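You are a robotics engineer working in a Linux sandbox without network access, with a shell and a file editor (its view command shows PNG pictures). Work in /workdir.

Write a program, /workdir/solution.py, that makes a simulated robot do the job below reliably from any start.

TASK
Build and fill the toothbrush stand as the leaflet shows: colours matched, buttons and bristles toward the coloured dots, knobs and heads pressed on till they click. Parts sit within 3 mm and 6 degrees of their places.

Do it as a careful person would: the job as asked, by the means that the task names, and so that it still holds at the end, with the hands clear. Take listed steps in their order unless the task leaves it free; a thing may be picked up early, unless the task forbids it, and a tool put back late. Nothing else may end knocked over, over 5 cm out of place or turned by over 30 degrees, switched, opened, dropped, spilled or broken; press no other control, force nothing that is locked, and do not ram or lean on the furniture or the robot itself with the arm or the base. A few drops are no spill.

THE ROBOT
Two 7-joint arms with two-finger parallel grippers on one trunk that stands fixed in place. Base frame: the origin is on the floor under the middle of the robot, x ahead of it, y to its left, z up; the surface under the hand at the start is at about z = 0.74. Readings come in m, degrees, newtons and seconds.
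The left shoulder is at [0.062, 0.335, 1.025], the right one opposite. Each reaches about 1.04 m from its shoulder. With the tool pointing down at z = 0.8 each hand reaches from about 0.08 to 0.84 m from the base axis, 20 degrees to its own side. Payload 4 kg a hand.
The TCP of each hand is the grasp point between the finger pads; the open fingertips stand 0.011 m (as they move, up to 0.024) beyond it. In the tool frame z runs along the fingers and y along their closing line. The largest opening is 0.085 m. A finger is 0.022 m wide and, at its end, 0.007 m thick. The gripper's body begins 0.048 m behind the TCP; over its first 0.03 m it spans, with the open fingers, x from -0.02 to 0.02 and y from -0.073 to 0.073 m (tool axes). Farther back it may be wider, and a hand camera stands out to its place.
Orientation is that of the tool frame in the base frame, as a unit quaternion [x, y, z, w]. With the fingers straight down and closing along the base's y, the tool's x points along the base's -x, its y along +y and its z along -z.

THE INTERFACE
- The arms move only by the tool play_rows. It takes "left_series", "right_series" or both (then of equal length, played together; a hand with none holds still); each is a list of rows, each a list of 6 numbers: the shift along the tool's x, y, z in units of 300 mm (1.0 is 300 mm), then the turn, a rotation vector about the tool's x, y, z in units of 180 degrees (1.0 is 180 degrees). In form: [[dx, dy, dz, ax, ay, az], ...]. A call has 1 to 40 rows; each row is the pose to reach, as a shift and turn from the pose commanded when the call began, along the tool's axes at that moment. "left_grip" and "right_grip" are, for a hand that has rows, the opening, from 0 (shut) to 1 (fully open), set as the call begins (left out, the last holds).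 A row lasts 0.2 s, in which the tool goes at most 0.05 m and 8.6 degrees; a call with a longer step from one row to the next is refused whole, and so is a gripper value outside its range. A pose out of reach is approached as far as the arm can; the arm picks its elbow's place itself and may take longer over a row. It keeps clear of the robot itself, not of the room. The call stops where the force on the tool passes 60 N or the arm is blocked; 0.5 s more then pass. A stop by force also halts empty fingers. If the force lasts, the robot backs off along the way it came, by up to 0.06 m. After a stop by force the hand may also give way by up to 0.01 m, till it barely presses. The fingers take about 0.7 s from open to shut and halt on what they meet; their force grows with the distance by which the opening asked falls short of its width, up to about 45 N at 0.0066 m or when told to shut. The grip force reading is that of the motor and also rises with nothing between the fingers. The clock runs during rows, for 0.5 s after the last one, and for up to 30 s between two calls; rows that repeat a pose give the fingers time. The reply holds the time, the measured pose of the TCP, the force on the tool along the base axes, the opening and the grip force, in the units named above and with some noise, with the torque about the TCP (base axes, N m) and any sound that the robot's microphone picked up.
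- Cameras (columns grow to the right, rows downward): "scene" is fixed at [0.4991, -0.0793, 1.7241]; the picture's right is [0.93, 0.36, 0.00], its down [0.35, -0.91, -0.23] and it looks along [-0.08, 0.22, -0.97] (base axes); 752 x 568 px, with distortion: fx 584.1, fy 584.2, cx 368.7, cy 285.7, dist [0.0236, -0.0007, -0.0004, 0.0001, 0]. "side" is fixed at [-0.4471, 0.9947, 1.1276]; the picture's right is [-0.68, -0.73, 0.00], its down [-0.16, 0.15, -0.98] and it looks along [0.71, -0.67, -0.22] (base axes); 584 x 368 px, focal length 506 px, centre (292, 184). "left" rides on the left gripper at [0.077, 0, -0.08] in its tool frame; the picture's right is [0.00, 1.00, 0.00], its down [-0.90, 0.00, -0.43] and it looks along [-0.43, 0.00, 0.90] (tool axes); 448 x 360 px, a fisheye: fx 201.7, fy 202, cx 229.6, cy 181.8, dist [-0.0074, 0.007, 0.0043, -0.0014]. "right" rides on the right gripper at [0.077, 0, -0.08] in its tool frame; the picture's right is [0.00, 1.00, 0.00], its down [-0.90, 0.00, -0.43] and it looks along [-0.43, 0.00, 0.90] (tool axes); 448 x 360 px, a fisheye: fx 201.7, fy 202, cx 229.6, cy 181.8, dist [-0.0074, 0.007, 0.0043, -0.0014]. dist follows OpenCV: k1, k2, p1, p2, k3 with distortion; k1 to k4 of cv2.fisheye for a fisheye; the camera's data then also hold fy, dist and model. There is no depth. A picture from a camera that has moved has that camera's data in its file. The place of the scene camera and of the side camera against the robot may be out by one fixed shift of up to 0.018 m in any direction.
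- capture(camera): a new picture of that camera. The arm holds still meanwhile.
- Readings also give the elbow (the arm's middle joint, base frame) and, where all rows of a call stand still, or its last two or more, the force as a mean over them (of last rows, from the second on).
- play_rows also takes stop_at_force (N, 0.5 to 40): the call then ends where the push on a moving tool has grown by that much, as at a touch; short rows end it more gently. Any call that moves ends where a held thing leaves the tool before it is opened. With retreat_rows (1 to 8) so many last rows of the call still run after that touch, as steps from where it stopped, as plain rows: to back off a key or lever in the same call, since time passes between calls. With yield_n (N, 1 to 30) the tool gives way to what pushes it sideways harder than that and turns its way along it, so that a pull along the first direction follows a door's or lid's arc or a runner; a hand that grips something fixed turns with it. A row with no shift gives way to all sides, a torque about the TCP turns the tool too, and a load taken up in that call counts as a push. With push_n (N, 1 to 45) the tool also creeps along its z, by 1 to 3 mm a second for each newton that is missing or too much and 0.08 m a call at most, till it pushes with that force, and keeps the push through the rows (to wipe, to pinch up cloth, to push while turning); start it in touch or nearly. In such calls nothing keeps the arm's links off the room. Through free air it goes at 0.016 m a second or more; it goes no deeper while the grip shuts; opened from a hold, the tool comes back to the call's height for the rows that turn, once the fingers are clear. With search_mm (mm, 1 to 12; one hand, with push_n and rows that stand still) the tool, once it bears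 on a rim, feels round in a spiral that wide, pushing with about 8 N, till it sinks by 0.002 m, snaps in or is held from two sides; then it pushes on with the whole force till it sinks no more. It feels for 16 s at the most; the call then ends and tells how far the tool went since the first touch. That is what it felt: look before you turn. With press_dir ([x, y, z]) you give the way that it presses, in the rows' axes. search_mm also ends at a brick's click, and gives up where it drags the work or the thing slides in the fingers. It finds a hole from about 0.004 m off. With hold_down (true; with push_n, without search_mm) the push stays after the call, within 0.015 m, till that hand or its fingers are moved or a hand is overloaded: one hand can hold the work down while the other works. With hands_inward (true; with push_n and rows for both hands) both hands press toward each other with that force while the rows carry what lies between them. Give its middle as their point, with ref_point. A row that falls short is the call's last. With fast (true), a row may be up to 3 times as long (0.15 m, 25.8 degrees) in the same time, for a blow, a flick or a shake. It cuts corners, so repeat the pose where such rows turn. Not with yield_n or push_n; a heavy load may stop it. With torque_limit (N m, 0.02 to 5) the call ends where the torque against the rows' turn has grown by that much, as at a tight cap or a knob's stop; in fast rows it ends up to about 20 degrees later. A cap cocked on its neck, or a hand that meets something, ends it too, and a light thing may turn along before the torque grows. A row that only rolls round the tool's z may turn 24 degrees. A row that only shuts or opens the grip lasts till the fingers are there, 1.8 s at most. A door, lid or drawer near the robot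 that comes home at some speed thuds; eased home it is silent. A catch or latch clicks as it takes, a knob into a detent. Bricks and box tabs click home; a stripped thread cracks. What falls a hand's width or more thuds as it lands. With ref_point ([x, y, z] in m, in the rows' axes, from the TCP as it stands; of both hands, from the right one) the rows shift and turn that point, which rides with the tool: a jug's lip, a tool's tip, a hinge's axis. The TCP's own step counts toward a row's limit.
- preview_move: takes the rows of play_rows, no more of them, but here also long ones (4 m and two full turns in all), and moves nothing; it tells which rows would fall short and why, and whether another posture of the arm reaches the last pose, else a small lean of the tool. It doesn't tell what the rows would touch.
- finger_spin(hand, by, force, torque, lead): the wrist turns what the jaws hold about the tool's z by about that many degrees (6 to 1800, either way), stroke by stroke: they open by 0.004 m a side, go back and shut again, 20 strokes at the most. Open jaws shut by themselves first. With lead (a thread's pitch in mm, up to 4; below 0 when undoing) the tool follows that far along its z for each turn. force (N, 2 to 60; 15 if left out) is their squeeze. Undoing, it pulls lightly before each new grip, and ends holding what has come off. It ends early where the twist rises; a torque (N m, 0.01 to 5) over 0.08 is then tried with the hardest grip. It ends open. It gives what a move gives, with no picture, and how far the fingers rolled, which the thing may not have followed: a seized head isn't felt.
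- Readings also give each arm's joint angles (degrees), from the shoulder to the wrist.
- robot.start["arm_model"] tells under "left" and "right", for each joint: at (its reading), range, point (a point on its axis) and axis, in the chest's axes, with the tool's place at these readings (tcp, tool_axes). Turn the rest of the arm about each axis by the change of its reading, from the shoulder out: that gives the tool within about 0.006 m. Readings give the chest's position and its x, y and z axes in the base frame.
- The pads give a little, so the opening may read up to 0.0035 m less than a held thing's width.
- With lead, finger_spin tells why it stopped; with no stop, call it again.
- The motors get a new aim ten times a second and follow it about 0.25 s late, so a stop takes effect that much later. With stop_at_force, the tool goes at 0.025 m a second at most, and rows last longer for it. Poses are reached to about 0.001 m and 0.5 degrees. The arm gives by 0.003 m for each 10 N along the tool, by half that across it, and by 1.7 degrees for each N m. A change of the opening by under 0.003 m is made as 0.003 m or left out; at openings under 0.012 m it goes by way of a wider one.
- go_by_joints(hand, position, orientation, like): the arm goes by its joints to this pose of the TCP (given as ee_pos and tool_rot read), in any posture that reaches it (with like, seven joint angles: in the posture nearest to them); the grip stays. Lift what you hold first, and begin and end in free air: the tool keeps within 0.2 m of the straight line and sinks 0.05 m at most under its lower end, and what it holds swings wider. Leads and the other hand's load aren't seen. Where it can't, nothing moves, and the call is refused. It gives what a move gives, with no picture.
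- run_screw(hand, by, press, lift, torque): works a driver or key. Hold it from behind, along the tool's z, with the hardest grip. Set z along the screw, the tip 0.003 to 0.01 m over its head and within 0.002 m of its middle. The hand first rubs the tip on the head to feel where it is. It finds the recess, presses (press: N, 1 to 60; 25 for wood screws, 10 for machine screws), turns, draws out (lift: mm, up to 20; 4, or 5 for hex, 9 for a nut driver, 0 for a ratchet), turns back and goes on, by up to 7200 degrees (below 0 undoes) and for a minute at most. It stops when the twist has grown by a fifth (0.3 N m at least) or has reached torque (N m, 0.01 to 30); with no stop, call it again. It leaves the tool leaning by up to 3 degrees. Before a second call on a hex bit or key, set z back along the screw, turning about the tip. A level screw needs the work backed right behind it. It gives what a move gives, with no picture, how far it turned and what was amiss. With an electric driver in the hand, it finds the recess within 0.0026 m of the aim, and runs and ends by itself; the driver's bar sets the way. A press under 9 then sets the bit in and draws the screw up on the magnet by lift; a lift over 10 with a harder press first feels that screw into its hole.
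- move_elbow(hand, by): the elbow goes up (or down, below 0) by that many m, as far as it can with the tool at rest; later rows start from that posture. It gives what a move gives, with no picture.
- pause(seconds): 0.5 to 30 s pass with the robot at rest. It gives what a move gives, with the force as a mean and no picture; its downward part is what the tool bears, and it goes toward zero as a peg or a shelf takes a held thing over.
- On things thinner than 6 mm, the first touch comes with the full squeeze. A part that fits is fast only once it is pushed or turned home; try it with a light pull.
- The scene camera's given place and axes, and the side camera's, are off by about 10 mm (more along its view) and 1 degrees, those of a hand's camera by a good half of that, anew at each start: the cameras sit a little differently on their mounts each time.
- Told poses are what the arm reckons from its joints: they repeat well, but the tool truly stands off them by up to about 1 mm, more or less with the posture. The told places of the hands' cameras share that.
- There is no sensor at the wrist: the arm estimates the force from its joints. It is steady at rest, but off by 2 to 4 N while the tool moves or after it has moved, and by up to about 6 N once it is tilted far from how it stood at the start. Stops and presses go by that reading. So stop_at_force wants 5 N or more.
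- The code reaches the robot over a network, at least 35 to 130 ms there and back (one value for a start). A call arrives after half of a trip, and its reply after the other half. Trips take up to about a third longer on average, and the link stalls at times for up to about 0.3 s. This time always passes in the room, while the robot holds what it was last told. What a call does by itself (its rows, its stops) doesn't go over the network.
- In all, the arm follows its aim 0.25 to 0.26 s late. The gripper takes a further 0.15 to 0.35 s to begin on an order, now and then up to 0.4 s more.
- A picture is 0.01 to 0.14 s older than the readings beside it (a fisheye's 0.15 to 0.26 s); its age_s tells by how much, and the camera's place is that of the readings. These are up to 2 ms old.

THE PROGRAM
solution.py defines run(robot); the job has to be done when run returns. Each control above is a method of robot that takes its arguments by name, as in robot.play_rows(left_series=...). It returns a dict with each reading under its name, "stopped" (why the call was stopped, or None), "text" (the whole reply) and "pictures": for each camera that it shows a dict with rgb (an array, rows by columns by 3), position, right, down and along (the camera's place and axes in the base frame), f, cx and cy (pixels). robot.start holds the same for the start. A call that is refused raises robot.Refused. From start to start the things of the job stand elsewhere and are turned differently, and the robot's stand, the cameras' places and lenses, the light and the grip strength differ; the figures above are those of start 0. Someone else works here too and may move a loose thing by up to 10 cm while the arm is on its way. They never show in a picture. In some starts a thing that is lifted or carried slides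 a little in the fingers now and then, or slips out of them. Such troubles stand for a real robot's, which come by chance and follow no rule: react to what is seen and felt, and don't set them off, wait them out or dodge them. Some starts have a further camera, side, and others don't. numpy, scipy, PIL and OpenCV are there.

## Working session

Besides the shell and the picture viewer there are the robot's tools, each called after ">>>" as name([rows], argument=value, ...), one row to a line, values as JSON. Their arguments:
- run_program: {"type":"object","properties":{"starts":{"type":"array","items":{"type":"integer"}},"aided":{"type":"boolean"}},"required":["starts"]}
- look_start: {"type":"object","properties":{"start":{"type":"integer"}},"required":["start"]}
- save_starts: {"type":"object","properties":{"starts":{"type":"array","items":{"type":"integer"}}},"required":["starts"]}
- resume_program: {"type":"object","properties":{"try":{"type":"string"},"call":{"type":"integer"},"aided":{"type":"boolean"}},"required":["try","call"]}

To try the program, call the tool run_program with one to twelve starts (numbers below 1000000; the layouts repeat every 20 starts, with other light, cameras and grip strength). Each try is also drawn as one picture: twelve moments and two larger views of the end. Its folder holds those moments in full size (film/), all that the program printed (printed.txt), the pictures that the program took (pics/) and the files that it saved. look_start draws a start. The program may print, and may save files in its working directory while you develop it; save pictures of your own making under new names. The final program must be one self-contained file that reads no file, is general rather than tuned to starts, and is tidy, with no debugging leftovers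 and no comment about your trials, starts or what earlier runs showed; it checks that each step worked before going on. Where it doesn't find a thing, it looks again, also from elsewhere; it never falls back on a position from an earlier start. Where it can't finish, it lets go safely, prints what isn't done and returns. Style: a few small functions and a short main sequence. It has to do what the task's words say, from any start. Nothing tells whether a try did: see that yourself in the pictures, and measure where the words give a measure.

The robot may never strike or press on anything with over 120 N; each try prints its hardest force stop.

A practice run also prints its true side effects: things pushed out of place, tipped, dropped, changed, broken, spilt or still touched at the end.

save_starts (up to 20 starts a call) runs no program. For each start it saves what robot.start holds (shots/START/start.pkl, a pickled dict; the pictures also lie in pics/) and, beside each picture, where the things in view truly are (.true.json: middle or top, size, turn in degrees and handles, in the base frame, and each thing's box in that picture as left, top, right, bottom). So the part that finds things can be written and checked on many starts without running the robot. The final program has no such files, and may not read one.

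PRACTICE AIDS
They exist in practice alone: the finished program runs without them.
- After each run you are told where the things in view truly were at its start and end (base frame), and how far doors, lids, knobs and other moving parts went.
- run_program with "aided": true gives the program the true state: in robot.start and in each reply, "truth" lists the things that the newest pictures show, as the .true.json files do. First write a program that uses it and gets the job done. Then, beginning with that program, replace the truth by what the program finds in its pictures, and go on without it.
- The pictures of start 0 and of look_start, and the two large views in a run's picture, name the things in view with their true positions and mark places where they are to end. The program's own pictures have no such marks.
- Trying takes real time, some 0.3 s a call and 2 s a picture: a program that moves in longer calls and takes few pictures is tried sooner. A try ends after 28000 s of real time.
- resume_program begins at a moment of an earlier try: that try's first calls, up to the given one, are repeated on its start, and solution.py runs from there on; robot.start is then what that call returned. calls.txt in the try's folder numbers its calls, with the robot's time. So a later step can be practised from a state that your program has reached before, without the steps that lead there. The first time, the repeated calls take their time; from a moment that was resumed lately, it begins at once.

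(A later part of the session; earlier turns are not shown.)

```bash
cd /workdir; ls; ls runs | tail -30; wc -l src/*.py main.py; cat solution.py
```

```text
__pycache__
build.py
calib.pkl
dev.py
devlib.py
ed.py
geo.py
kin.py
lg
main.py
mech.py
mont.py
mount0l.npy
mount0r.npy
o1
o2
off.py
pics
runs
shots
solution.py
src
start0
syn.pkl
syn.py
t1.py
t10.py
t11.py
t12.py
t13.py
t14.py
t15.py
t16.py
t17.py
t18.py
t1l.py
t2.py
t20.py
t21.py
t22.py
t23.py
t24.py
t25.py
t26.py
t27.py
t28.py
t29.py
t3.py
t30.py
t31.py
t32.py
t33.py
t34.py
t35.py
t36.py
t37.py
t4.py
t40.py
t42.py
t43.py
t44.py
t45.py
t46.py
t5.py
t6.py
t7.py
t8.py
t9.py
truth.py
v
wrap.py
020_start8
021_start10
021_start11
021_start12
021_start13
021_start14
021_start15
022_start11
022_start13
022_start15
022_start16
022_start17
022_start18
022_start19
023_start20
023_start21
023_start22
023_start23
023_start29
023_start31
023_start33
023_start35
023_start37
024_start22
025_start20
025_start31
026_start24
026_start25
026_start26
026_start27
    84 src/a_head.py
   241 src/b_view.py
    91 src/c_base.py
   153 src/d_parts.py
   179 src/e_arm.py
   203 src/f_bench.py
   251 src/g_job.py
  1202 main.py
  2404 total
import sys; sys.path.insert(0,'/workdir')
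import dev
dev.DROPS[:]=[.15,'cup','post','rail','knob','handle','head','beaker','timer','tube']
run=dev.run
```

```bash
cd /workdir; cat src/g_job.py
```

```text
# ------------------------------------------------------------------ the job

PECKS = np.vstack([np.zeros((2, 3)), ring(1, 0, count=6)[:, :3], ring(2, 0, count=8)[:, :3]])


def relocate(bench, part, view):
    """Find the part anew: where it was, then nearby; it is forgotten where the picture shows it in neither."""
    spot = spot_of(part.pose)
    part.pose = locate([view], part, grid(spot, 0.008, 0.002), part.pose)
    if part.pose is None:
        part.pose = locate([view], part, bench.free_spots(part, spot, 0.14))


def approach(bench, part, goal):
    """Bring a hand over the part, until a picture from there confirms where it is; returns the plan."""
    before = None
    for _ in range(9):
        if part.pose is None:
            bench.seek(part)
            before = None
        plan = bench.plan(part, part.pose, goal)
        if plan is None:
            raise Blocked("no hand can take it to its place")
        if before is not None and plan.arm is bench.active:
            change = inv(before) @ part.pose
            if norm(spot_of(change)) < 0.012 and abs(wrap(yaw_of(change), part.kind.period)) < 15:
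                return plan
        before = part.pose
        bench.call(plan.arm)
        bench.hover(plan.arm, part.pose @ plan.grip)
        plan.arm.grip(opening_for(part.kind))
        relocate(bench, part, plan.arm.look())
    raise Trouble("it is not where the pictures showed it")


def take(bench, part, plan):
    """Go down, see that the part stands between the fingers and grip it."""
    arm, hand = plan.arm, part.pose @ plan.grip
    arm.travel(raised(hand, arm.aim[2] - hand[2, 3]), bench.tops(), 0.02)
    if arm.feel(hand) > 0.003 and arm.feel(hand) > 0.003:
        raise Trouble("something is in the fingers' way")
    pose, support = fit_pose([arm.look()], part.outline, part.pose, (1.5, 1.5, 0.1, 0.05, 0.05, 1))
    if support < 0.4:
        raise Trouble("it is not between the fingers")
    arm.grip(0.03 if part.name == "tube" else 0)
    if not arm.holds() or abs(arm.reading("width") - part.kind.width * MM) > 0.003:
        raise Trouble("the fingers missed it")
    part.pose, part.hold, arm.clicked = pose, inv(arm.pose()) @ pose, False
    part.hold[1, 3] = 0


def seen_in_hand(view, part):
    """The part's pose in the hand's frame, as the picture shows it; it may have slid or tilted between the pads."""
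    def colour(poses):
        return 0.5 * part.likeness(view, poses) if part.colour else 0

    hold, pose = part.hold, view.hand @ part.hold
    pivot = view.hand @ rigid([0, 0, part.kind.depth * MM], Rotation.from_euler("y", np.arctan2(*-hold[[0, 2], 2])))
    tilts = np.arange(-15, 16, 1.5)
    rolls = tilts if part.name == "head" else [0]
    slides = np.array(list(itertools.product(np.arange(-3, 4, 1.5), [0], np.arange(-3, 22, 1.5), rolls, tilts, [0])))
    poses = np.tile(np.eye(4), (len(slides), 1, 1))
    poses[:, :3, :3], poses[:, :3, 3] = Rotation.from_rotvec(slides[:, 3:], degrees=True).as_matrix(), slides[:, :3] * MM
    poses = pivot @ poses @ inv(pivot) @ pose
    outline, doubts = part.outline(apply(inv(pose), view.eye) / MM), 0.01 * norm(slides * [3, 1, 1, 1, 1, 1], axis=1)
    merits = np.concatenate([agreement(view, outline, chunk) + colour(chunk) for chunk in chunks(poses)]) - 0.5 * doubts
    # Each fit has a start, a share of the spread and a doubt that its merit has to outweigh.
    starts = [(pose, 0.25, 0), (pose, 1, 0.02)] + [(poses[k], 1, 0.12 + doubts[k]) for k in peaks(slides, merits, 4, 3)]
    spread = np.array([1, 0.5, 1.5, 1 if part.name == "head" else 0.2, 1, 4 if part.name == "handle" else 0.2])
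    fits = [(*fit_pose([view], part.outline, start, share * spread, pivot), doubt) for start, share, doubt in starts]
    pose, support, _ = max(fits, key=lambda fit: fit[1] + colour(fit[0][None]) - fit[2])
    return inv(view.hand) @ pose if support > 0.4 else hold


def carry(bench, part, arm, pose):
    """Bring the held part to a little above a pose and see how it then sits in the hand; returns the picture."""
    arm.travel(raised(pose @ inv(part.hold), (part.kind.lead + 42) * MM), bench.tops(part), norm(spot_of(part.hold)),
               max(0.1, (part.kind.steps[0][0] + 15) * MM))
    view = arm.look()
    if not arm.holds():
        raise Trouble("it slipped out of the fingers")
    part.hold = seen_in_hand(view, part)
    return view


def insert(arm, part, pose):
    """Lower the held part to a pose; where it is caught, lift it and try a little aside. Returns whether it got there."""
    hand, gap = pose @ inv(part.hold), (part.kind.lead + 3) * MM
    for offset in PECKS:
        aside = upright(offset * MM) @ hand
        arm.go(arm.aim_for(raised(aside, gap + 0.004)))
        reached = arm.feel(raised(aside, -0.004), 0.0025) < 0.001
        if part.loose and reached:
            return False
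        if part.loose:
            arm.press(20)
        gap = arm.pose()[2, 3] - hand[2, 3]
        if gap < part.kind.slack * MM or arm.clicked:
            return True
    return False


def set_down(bench, part, arm, pose):
    """Stand the held part at a pose on the table or in its rack."""
    carry(bench, part, arm, pose)
    insert(arm, part, pose)
    arm.grip(opening_for(part.kind))
    part.pose = pose


@contextmanager
def holding(bench, part, plan):
    """Take the part; where what is then done with it fails, it is set back or, if it has fallen, looked for."""
    arm = plan.arm
    part.tried.append(plan)
    take(bench, part, plan)
    try:
        yield
    except Trouble:
        if arm.holds():
            set_down(bench, part, arm, part.pose)
        else:
            part.pose = part.hold = None
            bench.look_round(part, arm, arm.aim[:3])
        raise
    finally:
        part.hold = None


def make_way(bench, part):
    """Set the part, or else a neighbour that keeps the hands from it, down on a free place."""
    near = [other for other in bench.parts if other.pose is not None and not other.placed
            and norm(spot_of(other.pose) - spot_of(part.pose)) < 0.15 and not other.kind.rack]
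    for other in sorted(near, key=lambda other: (other is not part, -other.kind.pinch)):
        place = bench.spare_place(other)
        if place is not None:
            plan = approach(bench, other, place)
            with holding(bench, other, plan):
                set_down(bench, other, plan.arm, place @ plan.turn)
            return
    raise Trouble("there is no way to make room for the hands")


def seen_goal(bench, part, view):
    """The part's place; that of a post or a head is on the socket or the shaft as the picture shows it."""
    goal = bench.goal(part)
    if part.name == "post":
        pose, support = fit_pose([view], lambda eye: rectangle(8.35, 8.35, 10), goal, (1.5, 1.5, 0.02, 0.02, 0.02, 0.02))
        goal = pose if support > 0.6 else goal
    if part.name == "head":
        handle = next(other for other in bench.named("handle") if other.colour == part.colour)
        pose, support = fit_pose([view], handle.body, handle.pose, (0.3, 0.3, 0.1, 1, 1, 0.1))
        goal[:2, 3] = apply(pose if support > 0.4 else handle.pose, 0.15 * UP)[:2]
    return goal


def put(bench, part, plan):
    """Carry the held part to its place and put it in."""
    arm = plan.arm
    for _ in range(3):
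        view = carry(bench, part, arm, bench.goal(part) @ plan.turn)
        if not bench.follow_base(view, [part.bulk(view.hand @ part.hold)]):
            bench.follow_base(arm.look(), guess=bench.find_base(arm))
            continue
        goal = seen_goal(bench, part, view) @ plan.turn
        if insert(arm, part, goal):
            part.pose = goal
            return
    raise Trouble("it does not go in")


def click(part, plan):
    """Press a part home from above with the shut fingertips."""
    arm, hand = plan.arm, part.pose @ plan.grip
    arm.grip(opening_for(part.kind))
    arm.rise(arm.aim[2] + 0.045 - part.kind.depth * MM)
    arm.go(arm.aim_for(raised(hand, 0.05 - part.kind.depth * MM)))
    arm.grip(0)
    arm.feel(hand, 0.0025)
    arm.press(55)


def inspect(bench, part, arm):
    """Let go of the part and measure how it stands; a handle and its head may lean about the handle's foot."""
    arm.grip(opening_for(part.kind))
    bench.hover(arm, hand_pose(arm.aim))
    view = arm.look()
    bench.follow_base(view, [part.bulk()])
    spread = (0.5, 0.5, 0.1, 1, 1, 4) if part.name in ("handle", "head") else (2, 2, 0.1, 0.05, 0.05, 4 if part.kind.period > 15 else 0.01)
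    foot = raised(part.pose, -0.14 * (part.name == "head"))
    part.pose, support = fit_pose([view], part.outline, part.pose, spread, foot)
    if support < 0.4:
        raise Trouble("it is not seen in its place")


def sits(bench, part):
    """Whether the part is where the leaflet has it; its first tries have to be the more exact."""
    off = inv(bench.goal(part)) @ part.pose
    turn = abs(wrap(yaw_of(off), part.kind.period)) * (part.kind.period > 15)
    return not part.loose and norm(spot_of(off)[:2]) < 0.003 and abs(off[2, 3]) < 0.004 and turn < min(3 + 0.7 * len(part.tried), 5)


def move(bench, part, plan):
    """Take the part and put it in its place."""
    arm = plan.arm
    with holding(bench, part, plan):
        put(bench, part, plan)
    if part.loose and not arm.clicked:
        click(part, plan)
    part.loose &= not arm.clicked
    part.placed = arm.clicked
    inspect(bench, part, arm)


def let_go(arm, part):
    """Open the hand; what it still holds is first lowered until it stands."""
    if arm.holds():
        hand = hand_pose(arm.aim)
        arm.feel(raised(hand, TABLE + (part.kind.pinch + part.kind.depth - 10) * MM - hand[2, 3]))
    arm.grip(max(opening_for(part.kind), arm.reading("width") + 0.012))


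def install(bench, part):
    """Bring a part to its place, starting afresh where a step fails."""
    for _ in range(5):
        try:
            try:
                plan = approach(bench, part, bench.goal(part))
            except Blocked:
                make_way(bench, part)
                continue
            if not sits(bench, part):
                move(bench, part, plan)
            part.placed |= sits(bench, part)
        except Trouble as trouble:
            print(f"{part}: {trouble}")
            let_go(bench.active, part)
        if part.placed:
            return
    raise Trouble(f"the {part} does not get to its place")


def run(robot):
    bench = Bench(robot)
    try:
        bench.survey()
        for part in bench.parts:
            install(bench, part)
    except Trouble as trouble:
        print(f"Stopped: {trouble}. Not done: {', '.join(str(part) for part in bench.parts if not part.placed)}")
    bench.active.rise(HIGH)
```

```bash
cd /workdir; cat src/f_bench.py
```

```text
# ------------------------------------------------------------------ the bench

# Places to look from: the first on the table, the others from the base and toward the arm's own side.
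FIRST_LOOKS = ((0.45, 0.05), (0.4, 0.22), (0.56, 0.22))
CLOSE_LOOKS = ((0.01, 0, 0.96, 0, -5), (0.05, -0.06, 0.875, 0, -10), (0.04, 0.06, 0.875, 15, 0),
               (0.03, 0.05, 0.875, 70, 0), (-0.01, 0.03, 0.875, 130, 0), (0.02, 0, 0.875, 10, -25), (0, 0, 1.06, 0, -10))
WIDE_LOOKS = ((0.1, 0.1, 1.08, 0, -10), (-0.05, 0.2, 1.08, 0, 0), (-0.05, 0.38, 1.08, 0, 0), (0.11, 0.35, 1.08, 0, -5))
OTHER_LOOKS = ((-0.1, 0.03, 1.06, 90, 0), (-0.08, 0.3, 1.06, 120, 0), (0.1, 0.48, 1.06, 90, 0), (0.12, 0.2, 1.08, 70, 0))
SEARCH_ORDER = ("handle", "head", "rail", "post", "cup", "beaker", "timer", "tube", "knob")

WORK_AREA = (0.3, 0.62)  # half its depth and half its width, round the base
LEANS = (0, -8, 8, -16, 16, -24, 24, -32, 32)

SIGHT = np.linspace([0.077, 0, -0.08], [0.02, 0, -0.007], 10)  # from the camera toward the pads

Plan = namedtuple("Plan", "arm yaw lean grip turn")


def grip_on(kind, yaw, lean):
    """The hand's pose in a part's frame."""
    return hand_pose([0, 0, kind.pinch * MM, yaw, lean, 0]) @ upright([0, 0, -kind.depth * MM])


def opening_for(kind):
    return (kind.width + (12 if kind.rack else 18)) * MM


class Bench:
    """What is known of the things on the table, and the arms that work there."""

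    def __init__(self, robot):
        self.arms = [Arm(robot, side) for side in ("left", "right")]
        self.parts = [Part(name, colour) for name in KINDS for colour in
                      (COLOURS if name in ("cup", "handle", "head") else [None] * (2 if name in ("post", "knob") else 1))]
        self.active = self.base = self.stations = None
        self.leaflet, self.racks = [], []

    def named(self, name):
        return [part for part in self.parts if part.name == name]

    def call(self, arm):
        """Make room for this arm."""
        if self.active not in (None, arm):
            self.active.park()
        self.active = arm

    def tops(self, but=None, racks=True):
        """Points on all that stands on the table."""
        parts = [part.bulk() for part in self.parts if part is not but and part.pose is not None]
        return np.vstack([apply(self.base, BASE_TOP), *self.leaflet, *parts, *self.racks * racks])

    def hover(self, arm, hand, spare=0):
        """Stand safely above a pose."""
        tops = self.tops()
        arm.travel(raised(hand, headroom(spot_of(hand)[None], tops, 0.03 + spare)[0] - hand[2, 3]), tops)

    def tour(self, arm, looks):
        self.call(arm)
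        arm.rise(HIGH)
        arm.grip(0.085)
        x, y, _ = spot_of(self.base)
        return [arm.look_from(x + dx, y + arm.sign * dy, *rest) for dx, dy, *rest in looks]

    def find_base(self, arm):
        """Find the base by its dots; returns its rough pose."""
        self.call(arm)
        arm.rise(HIGH)
        for x, y in FIRST_LOOKS:
            base = base_in(arm.look_from(x, arm.sign * y, 1.08, 0, -5), [x, arm.sign * y])
            if base is not None:
                return base
        raise Trouble("the base is not found")

    def measure_base(self, arm):
        """Measure the base from close by, and with it this arm's camera."""
        for _ in range(3):
            self.base = self.find_base(arm)
            views = self.tour(arm, CLOSE_LOOKS)
            measured = calibrate(views, self.base)
            if measured is not None:
                arm.mount, self.base = measured
                arm.border = arm.sign * self.base[1, 3] + WORK_AREA[1]
                self.stations = read_stations(views, self.base)
                return
        raise Trouble("the base does not match its pictures")

    def follow_base(self, view, held=(), guess=None):
        """Measure anew where the stand is; returns whether the picture shows it there."""
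        placed = [part for part in self.parts if part.placed]
        marks = BASE_MARKS[view.shows(view.project(posed(BASE_MARKS, self.base)[0]), [*held, *(p.bulk() for p in placed)]) > 0]
        for rail in (part for part in placed if part.name == "rail"):
            points, tangents = posed(rail.body(None), inv(self.base) @ rail.pose)
            marks = np.vstack([marks, np.hstack([points / MM, tangents])])
        base, support = fit_pose([view], lambda eye: marks, self.base if guess is None else guess,
                                 (1.5, 1.5, 0.1, 0.02, 0.02, 0.3), reaches=(4, 2, 1.5))
        if support > 0.45:
            for part in placed:
                part.pose = base @ inv(self.base) @ part.pose
            self.base = base
        return support > 0.45

    def free_spots(self, part, middle, half):
        """Where the part may stand on the free table, or in its rack, round a spot."""
        spots = grid([*middle[:2], self.base[2, 3] - BASE_HEIGHT + part.kind.rest * MM], half, 0.004)
        room = cKDTree(self.tops(part, racks=False)[:, :2]).query(spots[:, :2])[0]
        return spots[room > np.clip(0.7 * part.kind.steps[0][0], 8, 14) * MM]

    def search(self, part, views, middle, half):
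        """Look round a spot for a lost part, which may also stand on a rack, on the rail or on the stand."""
        others = [other for other in self.parts if other is not part and other.pose is not None]
        rails = [other.bulk() for other in others if other.name == "rail"]
        shelves = np.vstack([apply(self.base, BASE_TOP), *self.racks, *rails])
        spots = np.vstack([*(shelves + shift for shift in grid([0, 0, 0], 0.0025, 0.005)), *(spot_of(self.goal(p)) for p in self.parts)])
        spots = np.vstack([self.free_spots(part, middle, half), spots[(abs(spots[:, :2] - middle[:2]) < half).all(1)]])
        for view in views:
            view.free = view.free_of([other.bulk() for other in others if other.name != "rail"])
        return locate(views, part, spots, rise=4)

    def look_round(self, part, arm, spot):
        """Look for a lost part from three sides of a spot."""
        self.call(arm)
        away, views = (spot - arm.shoulder) * [1, 1, 0], []
        for turn in (70, 180, 290):
            above = arm.shoulder + unit(away) * np.clip(norm(away), 0.25, 0.55)
            self.hover(arm, hand_pose([*above, bearing(away) + turn, 0, 0]), part.kind.steps[-1][1] * MM)
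            arm.grip(0.085)
            views.append(arm.look())
        part.pose = self.search(part, views, spot, 0.13)

    def seek(self, part):
        """Look over the whole table for a lost part, and then closely at what may be it."""
        for looks in (WIDE_LOOKS, OTHER_LOOKS):
            for arm in sorted(self.arms, key=lambda arm: arm is not self.active):
                guess = self.search(part, self.tour(arm, looks), spot_of(self.base) + [0.06, 0, 0], WORK_AREA)
                if guess is not None:
                    self.look_round(part, self.arms[int(guess[1, 3] < 0)], spot_of(guess))
                if part.pose is not None:
                    return
        raise Trouble("it is not found")

    def survey(self):
        """Find the base, the leaflet and the parts, and give each part its site."""
        for arm in self.arms:
            arm.park()
        views = []
        for arm in self.arms:
            self.measure_base(arm)
            views += self.tour(arm, WIDE_LOOKS)
        leaflet = find_leaflet(views, self.base)
        if leaflet is not None:
            sheet = [on_leaflet(share, y) for share in np.linspace(0, 1, 21) for y in range(-210, 211, 12)]
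            self.leaflet = [apply(leaflet, np.array(sheet) * MM)]
        for part in sorted(self.parts, key=lambda part: SEARCH_ORDER.index(part.name)):
            part.pose = locate(views, part, self.free_spots(part, spot_of(self.base) + [0.06, 0, 0], WORK_AREA))
        found = [part for part in self.parts if part.pose is not None]
        self.racks = [grid(spot_of(part.pose) + (part.kind.rack - part.kind.rest) * MM * UP, 0.024, 0.01) for part in found if part.kind.rack]
        for part in self.parts:
            part.site = (BACK_X, self.stations.get(part.colour, 0))
            if part.name in FRONT_POCKETS:
                part.site = (FRONT_X, FRONT_POCKETS[part.name][0])
        for name in ("post", "knob"):
            pair = sorted(self.named(name), key=lambda part: 0 if part.pose is None else -part.pose[1, 3])
            for part, y in zip(pair, POST_SITES):
                part.site = (BACK_X, y)

    def goal(self, part):
        return self.base @ upright(np.array([*part.site, part.kind.seat]) * MM)

    def strains(self, part, pose, watch):
        """For each arm, yaw and lean, how awkward it is to hold the part at that pose and, if asked, to watch it there."""
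        tops = self.tops(part)
        height = headroom(spot_of(pose)[None], tops, (part.kind.pinch + part.kind.depth) * MM)[0]
        floor = pose[2, 3] + 0.012 if pose[2, 3] > TABLE + 0.006 else TABLE
        away = norm(tops[:, :2] - pose[:2, 3], axis=1)
        near = tops[(away > 0.008) & (away < 0.17)]
        columns = np.vstack([near - drop * UP for drop in np.arange(0, 0.25, 0.012)])
        columns = columns[columns[:, 2] > max(floor, pose[2, 3] + (part.kind.pinch - 40) * MM)]
        hands = {(yaw, lean): pose @ grip_on(part.kind, yaw, lean) for yaw in part.kind.grips for lean in LEANS}
        screen = cKDTree(columns)
        return {(arm, *angles): arm.strain(hand, opening_for(part.kind), columns, height)
                + 2 * (watch and screen.query(apply(hand, SIGHT))[0].min() < 0.012)
                for arm in self.arms for angles, hand in hands.items()}

    def plan(self, part, source, goal):
        """The easiest way for one hand to take the part from one pose to another, or None; new ways come first."""
        kind, picks, puts = part.kind, self.strains(part, source, True), self.strains(part, goal, False)
        plans = [(cost + puts[arm, end, lean] + abs(lean) / 25 + abs(wrap(end - yaw)) / 900 + 0.2 * (arm is not self.active)
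                  + sum(1 / (1 + abs(wrap(yaw - old.yaw)) / 40 + abs(lean - old.lean) / 12) for old in part.tried if old.arm is arm),
                  arm, yaw, lean, end)
                 for (arm, yaw, lean), cost in picks.items() for end in kind.grips if (end - yaw) % kind.period == 0]
        cost, arm, yaw, lean, end = min(plans, key=lambda plan: plan[0])
        return Plan(arm, yaw, lean, grip_on(kind, yaw, lean), upright(yaw=end - yaw)) if cost < np.inf else None

    def spare_place(self, part):
        """A free place on the table to which the part can be taken, and from there to its own; or None."""
        spots = grid([0.44, 0, self.base[2, 3] - BASE_HEIGHT], (0.12, 0.44), 0.04)
        room = cKDTree(self.tops()[:, :2]).query(spots[:, :2])[0] - part.kind.steps[0][0] * MM
        for place in (upright(spots[k]) for k in peaks(spots, room, 8, 0.1) if room[k] > 0.04):
            if self.plan(part, part.pose, place) and self.plan(part, place, self.goal(part)):
                return place
        return None
```

```bash
cd /workdir; cat src/a_head.py src/d_parts.py
```

```text
"""Build and fill the toothbrush stand, guided by the two hand cameras."""
import itertools
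from collections import namedtuple
from contextlib import contextmanager

import cv2
import numpy as np
from numpy.linalg import inv, norm
from scipy.optimize import least_squares
from scipy.spatial import cKDTree
from scipy.spatial.transform import Rotation

MM = 1e-3
TABLE = 0.74
UP = np.array([0.0, 0.0, 1.0])
COLOURS = ("red", "green", "blue", "purple")
# Middle and half width of each hue in degrees, and its least saturation.
HUES = {"red": (2, 20, 0.3), "wood": (36, 13, 0.2), "yellow": (52, 9, 0.45), "green": (118, 42, 0.2),
        "teal": (178, 25, 0.25), "blue": (222, 22, 0.25), "purple": (270, 28, 0.2)}


class Trouble(Exception):
    """A step did not work."""


class Blocked(Trouble):
    """No hand can take a part to where it is to go."""


# ------------------------------------------------------------------ geometry
# A pose is a 4 x 4 matrix. Angles are in degrees.

def wrap(angle, period=360):
    return (angle + period / 2) % period - period / 2


def unit(v):
    return v / (norm(v, axis=-1, keepdims=True) + 1e-12)


def bearing(v):
    return np.degrees(np.arctan2(v[1], v[0]))


def rigid(position, rotation):
    pose = np.eye(4)
    pose[:3, :3], pose[:3, 3] = rotation.as_matrix(), position
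    return pose


def upright(position=(0, 0, 0), yaw=0):
    return rigid(position, Rotation.from_euler("z", yaw, degrees=True))


def raised(pose, by):
    return upright(by * UP) @ pose


def nudged(pose, x, pivot):
    """The pose after a shift x[:3] and a turn x[3:] in the axes of the pivot."""
    return pivot @ rigid(x[:3], Rotation.from_rotvec(x[3:], degrees=True)) @ inv(pivot) @ pose


def apply(pose, points):
    return points @ pose[:3, :3].T + pose[:3, 3]


def spot_of(pose):
    return pose[:3, 3]


def yaw_of(pose):
    return bearing(pose[:3, 0])


def chunks(rows, most=8000):
    return np.array_split(rows, len(rows) // most + 1)


def grid(middle, half, step):
    x, y = (np.linspace(-h, h, round(2 * h / step) + 1) for h in np.broadcast_to(half, 2))
    return np.stack(np.broadcast_arrays(x[:, None], y, 0.0), -1).reshape(-1, 3) + middle


# ------------------------------------------------------------------ the parts
# Each in its own frame, in mm: origin in the middle of its foot, z up, its face toward -x.
#
# steps: its bulk as (radius, height) pairs. rest, rack: the heights of its foot and of its rack at the start.
# pinch, depth: the pads take it at that height, so far beyond the TCP. width: between the pads.
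# grips: the hand's yaws that suit it. period: the turn after which it is as good as before.
# seat: the height of its foot over the base's top. lead: how far above the seat it first meets the stand.
# slack: so near to its seat it is surely on its way in.

Kind = namedtuple("Kind", "steps rest rack pinch depth width grips period seat lead slack")
ANY = range(-180, 180, 15)
KINDS = {
    "cup": Kind([(19, 22)], 0, 0, 17.5, 19, 38, ANY, 15, -10, 10, 5),
    "post": Kind([(14, 82), (6, 104)], 4, 14, 67, 9, 22, (-180, -90, 0, 90), 90, -10, 10, 5),
    "rail": Kind([(147, 10)], 0, 0, 7, 19, 44, (-90, 90), 180, 72, 22, 5),
    "knob": Kind([(13, 21)], 0, 0, 13, 18, 26, ANY, 15, 82, 12, 7),
    "handle": Kind([(13, 118), (11, 133), (8, 141), (2, 158)], 4, 34, 106, 16, 26, range(-40, 41, 10), 360, -5.5, 88, 5),
    "head": Kind([(10, 75)], 9, 8, 68, 4, 13, (0, 180), 360, 134.5, 18, 11),
    "beaker": Kind([(28, 72)], 0, 0, 70, 8, 55, ANY, 15, -10, 10, 5),
    "timer": Kind([(15, 80)], 0, 0, 74, -4, 30, ANY, 15, -10, 10, 5),
    "tube": Kind([(20, 110)], 0, 0, 105, -7, 35, (0, 180), 360, -10, 10, 5),
}


class Part:
    def __init__(self, name, colour=None):
        self.name, self.colour, self.kind = name, colour, KINDS[name]
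        self.pose = self.site = self.hold = None  # hold: its pose in the frame of the hand that has it
        self.placed, self.loose, self.tried = False, name in ("knob", "head"), []

    def __str__(self):
        return f"{self.colour} {self.name}" if self.colour else self.name

    def bulk(self, pose=None):
        """Points on its upper surface and round its foot."""
        pose = self.pose if pose is None else pose
        if self.name == "rail":
            return apply(pose, grid([0, 0, 10], (22, 145), 10) * MM)
        steps = [(self.kind.steps[0][0], 0), *self.kind.steps]
        return posed(np.vstack([ring(r * share, h, count=int(4 + r * share)) for r, h in steps for share in (0.4, 1)]), pose)[0]

    def probes(self):
        colour = self.colour
        return {
            "cup": rod_probes(colour, 14, 24, 3, 19) + end_probes(colour, 14, 24, 22) + end_probes(colour, -14, -24, 0),
            "post": rod_probes("wood", 5, 18, 62, 78) + rod_probes("wood", 0, 13, 100) + end_probes("wood", 0, 12, 102),
            "rail": ([("wood", (16 * side, y, 10), (30 * side, y, 10)) for y in (-135, -52, 52, 135) for side in (-1, 1)]
                     + [("wood", (x, 139 * side, 10), (x, 153 * side, 10)) for x in (-12, 12) for side in (-1, 1)]
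                     + [("wood", (0, y + 26 * np.sign(y), 10), (0, y, 10)) for y in STATIONS]),
            "knob": disc_probes("white", 8, 19, 18),
            "handle": (rod_probes(colour, 7, 18, 45, 65, 85, 105) + rod_probes("white", 5, 14, 137)
                       + [(colour, (-12, y, 124), (0, y, 140)) for y in (-3, 3)]),
            "head": rod_probes(colour, 1, 10, 5, 14, 24) + end_probes(colour, -2, -11, 0) + rod_probes("white", 2, 14, 70),
            "beaker": disc_probes("white", 26, 32, 72, 10) + disc_probes("white", 26, 20, 72, 10),
            "timer": disc_probes("yellow", 10, 21, 80) + end_probes("yellow", -10, -20, 2),
            "tube": (rod_probes("teal", 8, 19, 8, 30) + end_probes("teal", -9, -19, 1) + rod_probes("white", 0, 27, 70, 95)
                     + [("red", (-13, y, 18), (-9, y, 60)) for y in (-4, 4)]),
        }[self.name]

    def likeness(self, view, poses):
        """How well the picture shows its colours at each of these poses."""
        return contrast(view, self.probes(), poses, self.name != "rail")[0]

    def body(self, eye):
        """The outline that does not depend on the way it faces."""
        return np.vstack({
            "cup": lambda: [ring(19, 22), ring(15.6, 22), arc(eye, 18.3, 0)],
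            "post": lambda: [ring(4.6, 104, count=12), flanks(eye, (6, 88), (6, 102))],
            "rail": lambda: [ring(14, 10, (0, y), count=16) for y in STATIONS] + [rectangle(22, 145, 10, 10)],
            "knob": lambda: [arc(eye, 13, 0), arc(eye, -11.3, 19, 10), flanks(eye, (13.2, 0), (13.2, 15))],
            "handle": lambda: [flanks(eye, (12.4, 40), (12.5, 80), (12.75, 105), (10.6, 132)), arc(eye, 10.6, 132),
                               arc(eye, -8, 140), flanks(eye, (2.2, 145), (2.2, 157)), arc(eye, -2.2, 157.3, 3)],
            "head": lambda: [flanks(eye, (6.8, 2), (6, 20), (3.4, 45)), arc(eye, 6.8, 0)],
            "beaker": lambda: [ring(27.5, 72), ring(24.3, 72), arc(eye, 24.9, 0), flanks(eye, (24.9, 0), (27, 60))],
            "timer": lambda: [ring(14.8, 80), arc(eye, 14.8, 68), arc(eye, 14.8, 12.5), arc(eye, 14.8, 0)],
            "tube": lambda: [arc(eye, 13.6, 0, 14), arc(eye, 13.6, 19), flanks(eye, (13.6, 0), (13.6, 16))],
        }[self.name]())

    def marks(self, eye):
        """The rest of the outline, as far as it is seen from eye: what tells the way it faces, and a held foot."""
        far = -np.sign(eye[0])
        rows = [np.empty((0, 6))]
        if self.name == "post":
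            rows += [rectangle(10.5, 10.5, 82, 4)]
            for side in (upright(yaw=yaw) for yaw in range(0, 360, 90)):
                if apply(inv(side), eye)[0] > 14:
                    edges = [line((10.5, y, 12), (10.5, y, 82), 5) for y in (-10.5, 10.5)]
                    edges += [line((10.5, y - 1, 12), (10.5, y + 1, 12), 2) for y in (-8.7, 8.7)]
                    edges += [line((7, -6, 0), (7, 6, 0), 6)] * (self.hold is not None)
                    rows += [np.vstack(edges) @ np.kron(np.eye(2), side[:3, :3].T)]
        if self.name == "handle" and abs(wrap(bearing(eye) - 180)) < 65:
            rows += [badge(-12.4, 113.5, 5.2, count=12)]
        if self.name == "handle" and self.hold is not None:
            rows += [arc(eye, 12.4, 6.5), arc(eye, 12.4, 13.8), flanks(eye, (12.3, 16), (12.4, 40))]
        if self.name == "head":
            rows += [badge(-11.3, 66.3, 6.5, 90 * -far, 150, 5), badge(4.3, 66.3, 6.5, 90 * far, 150, 5)]
            lean = unit(eye[1:] - [0, 66.3]) @ [[0, 6.5], [-6.5, 0]]
            rows += [line((-11.3, y, 66.3 + z), (4.3, y, 66.3 + z), 5) for y, z in (lean, -lean)]
        if self.name == "tube":
            rows += [line((1.4 * far, -22, 113), (1.4 * far, 22, 113), 12)]
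            rows += [line((0, 20.3 * side, 104), (0, 18.5 * side, 78), 4) for side in (-1, 1)]
        return np.vstack(rows)

    def outline(self, eye):
        return np.vstack([self.body(eye), self.marks(eye)])


def face(views, part, pose):
    """The pose turned to where the part's marks best fit the pictures."""
    turns = [pose @ upright(yaw=yaw) for yaw in range(0, part.kind.period, 4)]
    if part.name == "handle":
        button = [(part.colour, plain, (-12.4, 0, 113.5)) for plain in ((-11.2, 0, 125), (-12.5, 0, 94))]
        signs = [sum(contrast(view, button, turned[None])[0][0] - 0.2 for view in views
                     if abs(wrap(bearing(spot_of(pose) - view.eye) - yaw_of(turned))) < 60) for turned in turns]
        merits = sum(np.roll(signs, k) * (1 - abs(k) / 10) for k in range(-5, 6))
    else:
        merits = [sum(agreement(view, part.marks(apply(inv(turned), view.eye) / MM), turned[None])[0] for view in views)
                  for turned in turns]
    pose = turns[np.argmax(merits)]
    if part.name == "tube":
        view = max(views, key=lambda v: abs(unit(apply(inv(pose), v.eye))[0]) / norm(v.eye - spot_of(pose)))
        if (apply(inv(pose), view.eye)[0] < 0) != shows_label(view, pose):
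            pose = pose @ upright(yaw=180)
    return pose


def shows_label(view, pose):
    """Whether the side of the tube that is toward the camera bears print."""
    side = np.sign(apply(inv(pose), view.eye)[0])
    patch = np.array([[(side * (110 - h) / 6, y, h) for y in range(-9, 10)] for h in range(64, 92, 2)]) * MM
    light = sample(view.rgb[..., 0], view.project(apply(pose, patch))).mean(1)
    return np.ptp(light - np.linspace(light[0], light[-1], len(light))) > 0.12 * light.max()


def locate(views, part, spots, believed=None, rise=0.1):
    """The part's pose at the best of these spots, or None; it may stand about rise mm higher or lower."""
    probes, yaws = part.probes(), (None,)
    if part.name == "rail":
        spots, yaws = spots[rate(views, disc_probes("wood", 6, 45, 10), spots) > 0.15], range(-90, 90, 3)
    guesses = best_poses(views, probes, spots, yaws, 4)
    guesses = [pose for pose, score in guesses if score > max(0.27, 0.7 * guesses[0][1])]
    found = []
    for pose in guesses + ([] if believed is None else [believed]):
        scores = [part.likeness(view, pose[None])[0] for view in views]
        best = [views[k] for k in np.argsort(scores)[-3:]]
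        pose, support = fit_pose(best, part.body, pose, (3, 3, rise, 0.05, 0.05, 3 if part.name == "rail" else 0.01))
        for _ in range(2 * (part.name in ("post", "handle", "head", "tube"))):
            pose, support = fit_pose(best, part.outline, face(best, part, pose), (2, 2, rise, 0.05, 0.05, 5))
        if support > 0.55 and max(scores) > 0.1:
            found.append((support + 0.5 * np.mean(np.sort(scores)[-3:]), pose))
    return max(found, key=lambda f: f[0])[1] if found else None
```

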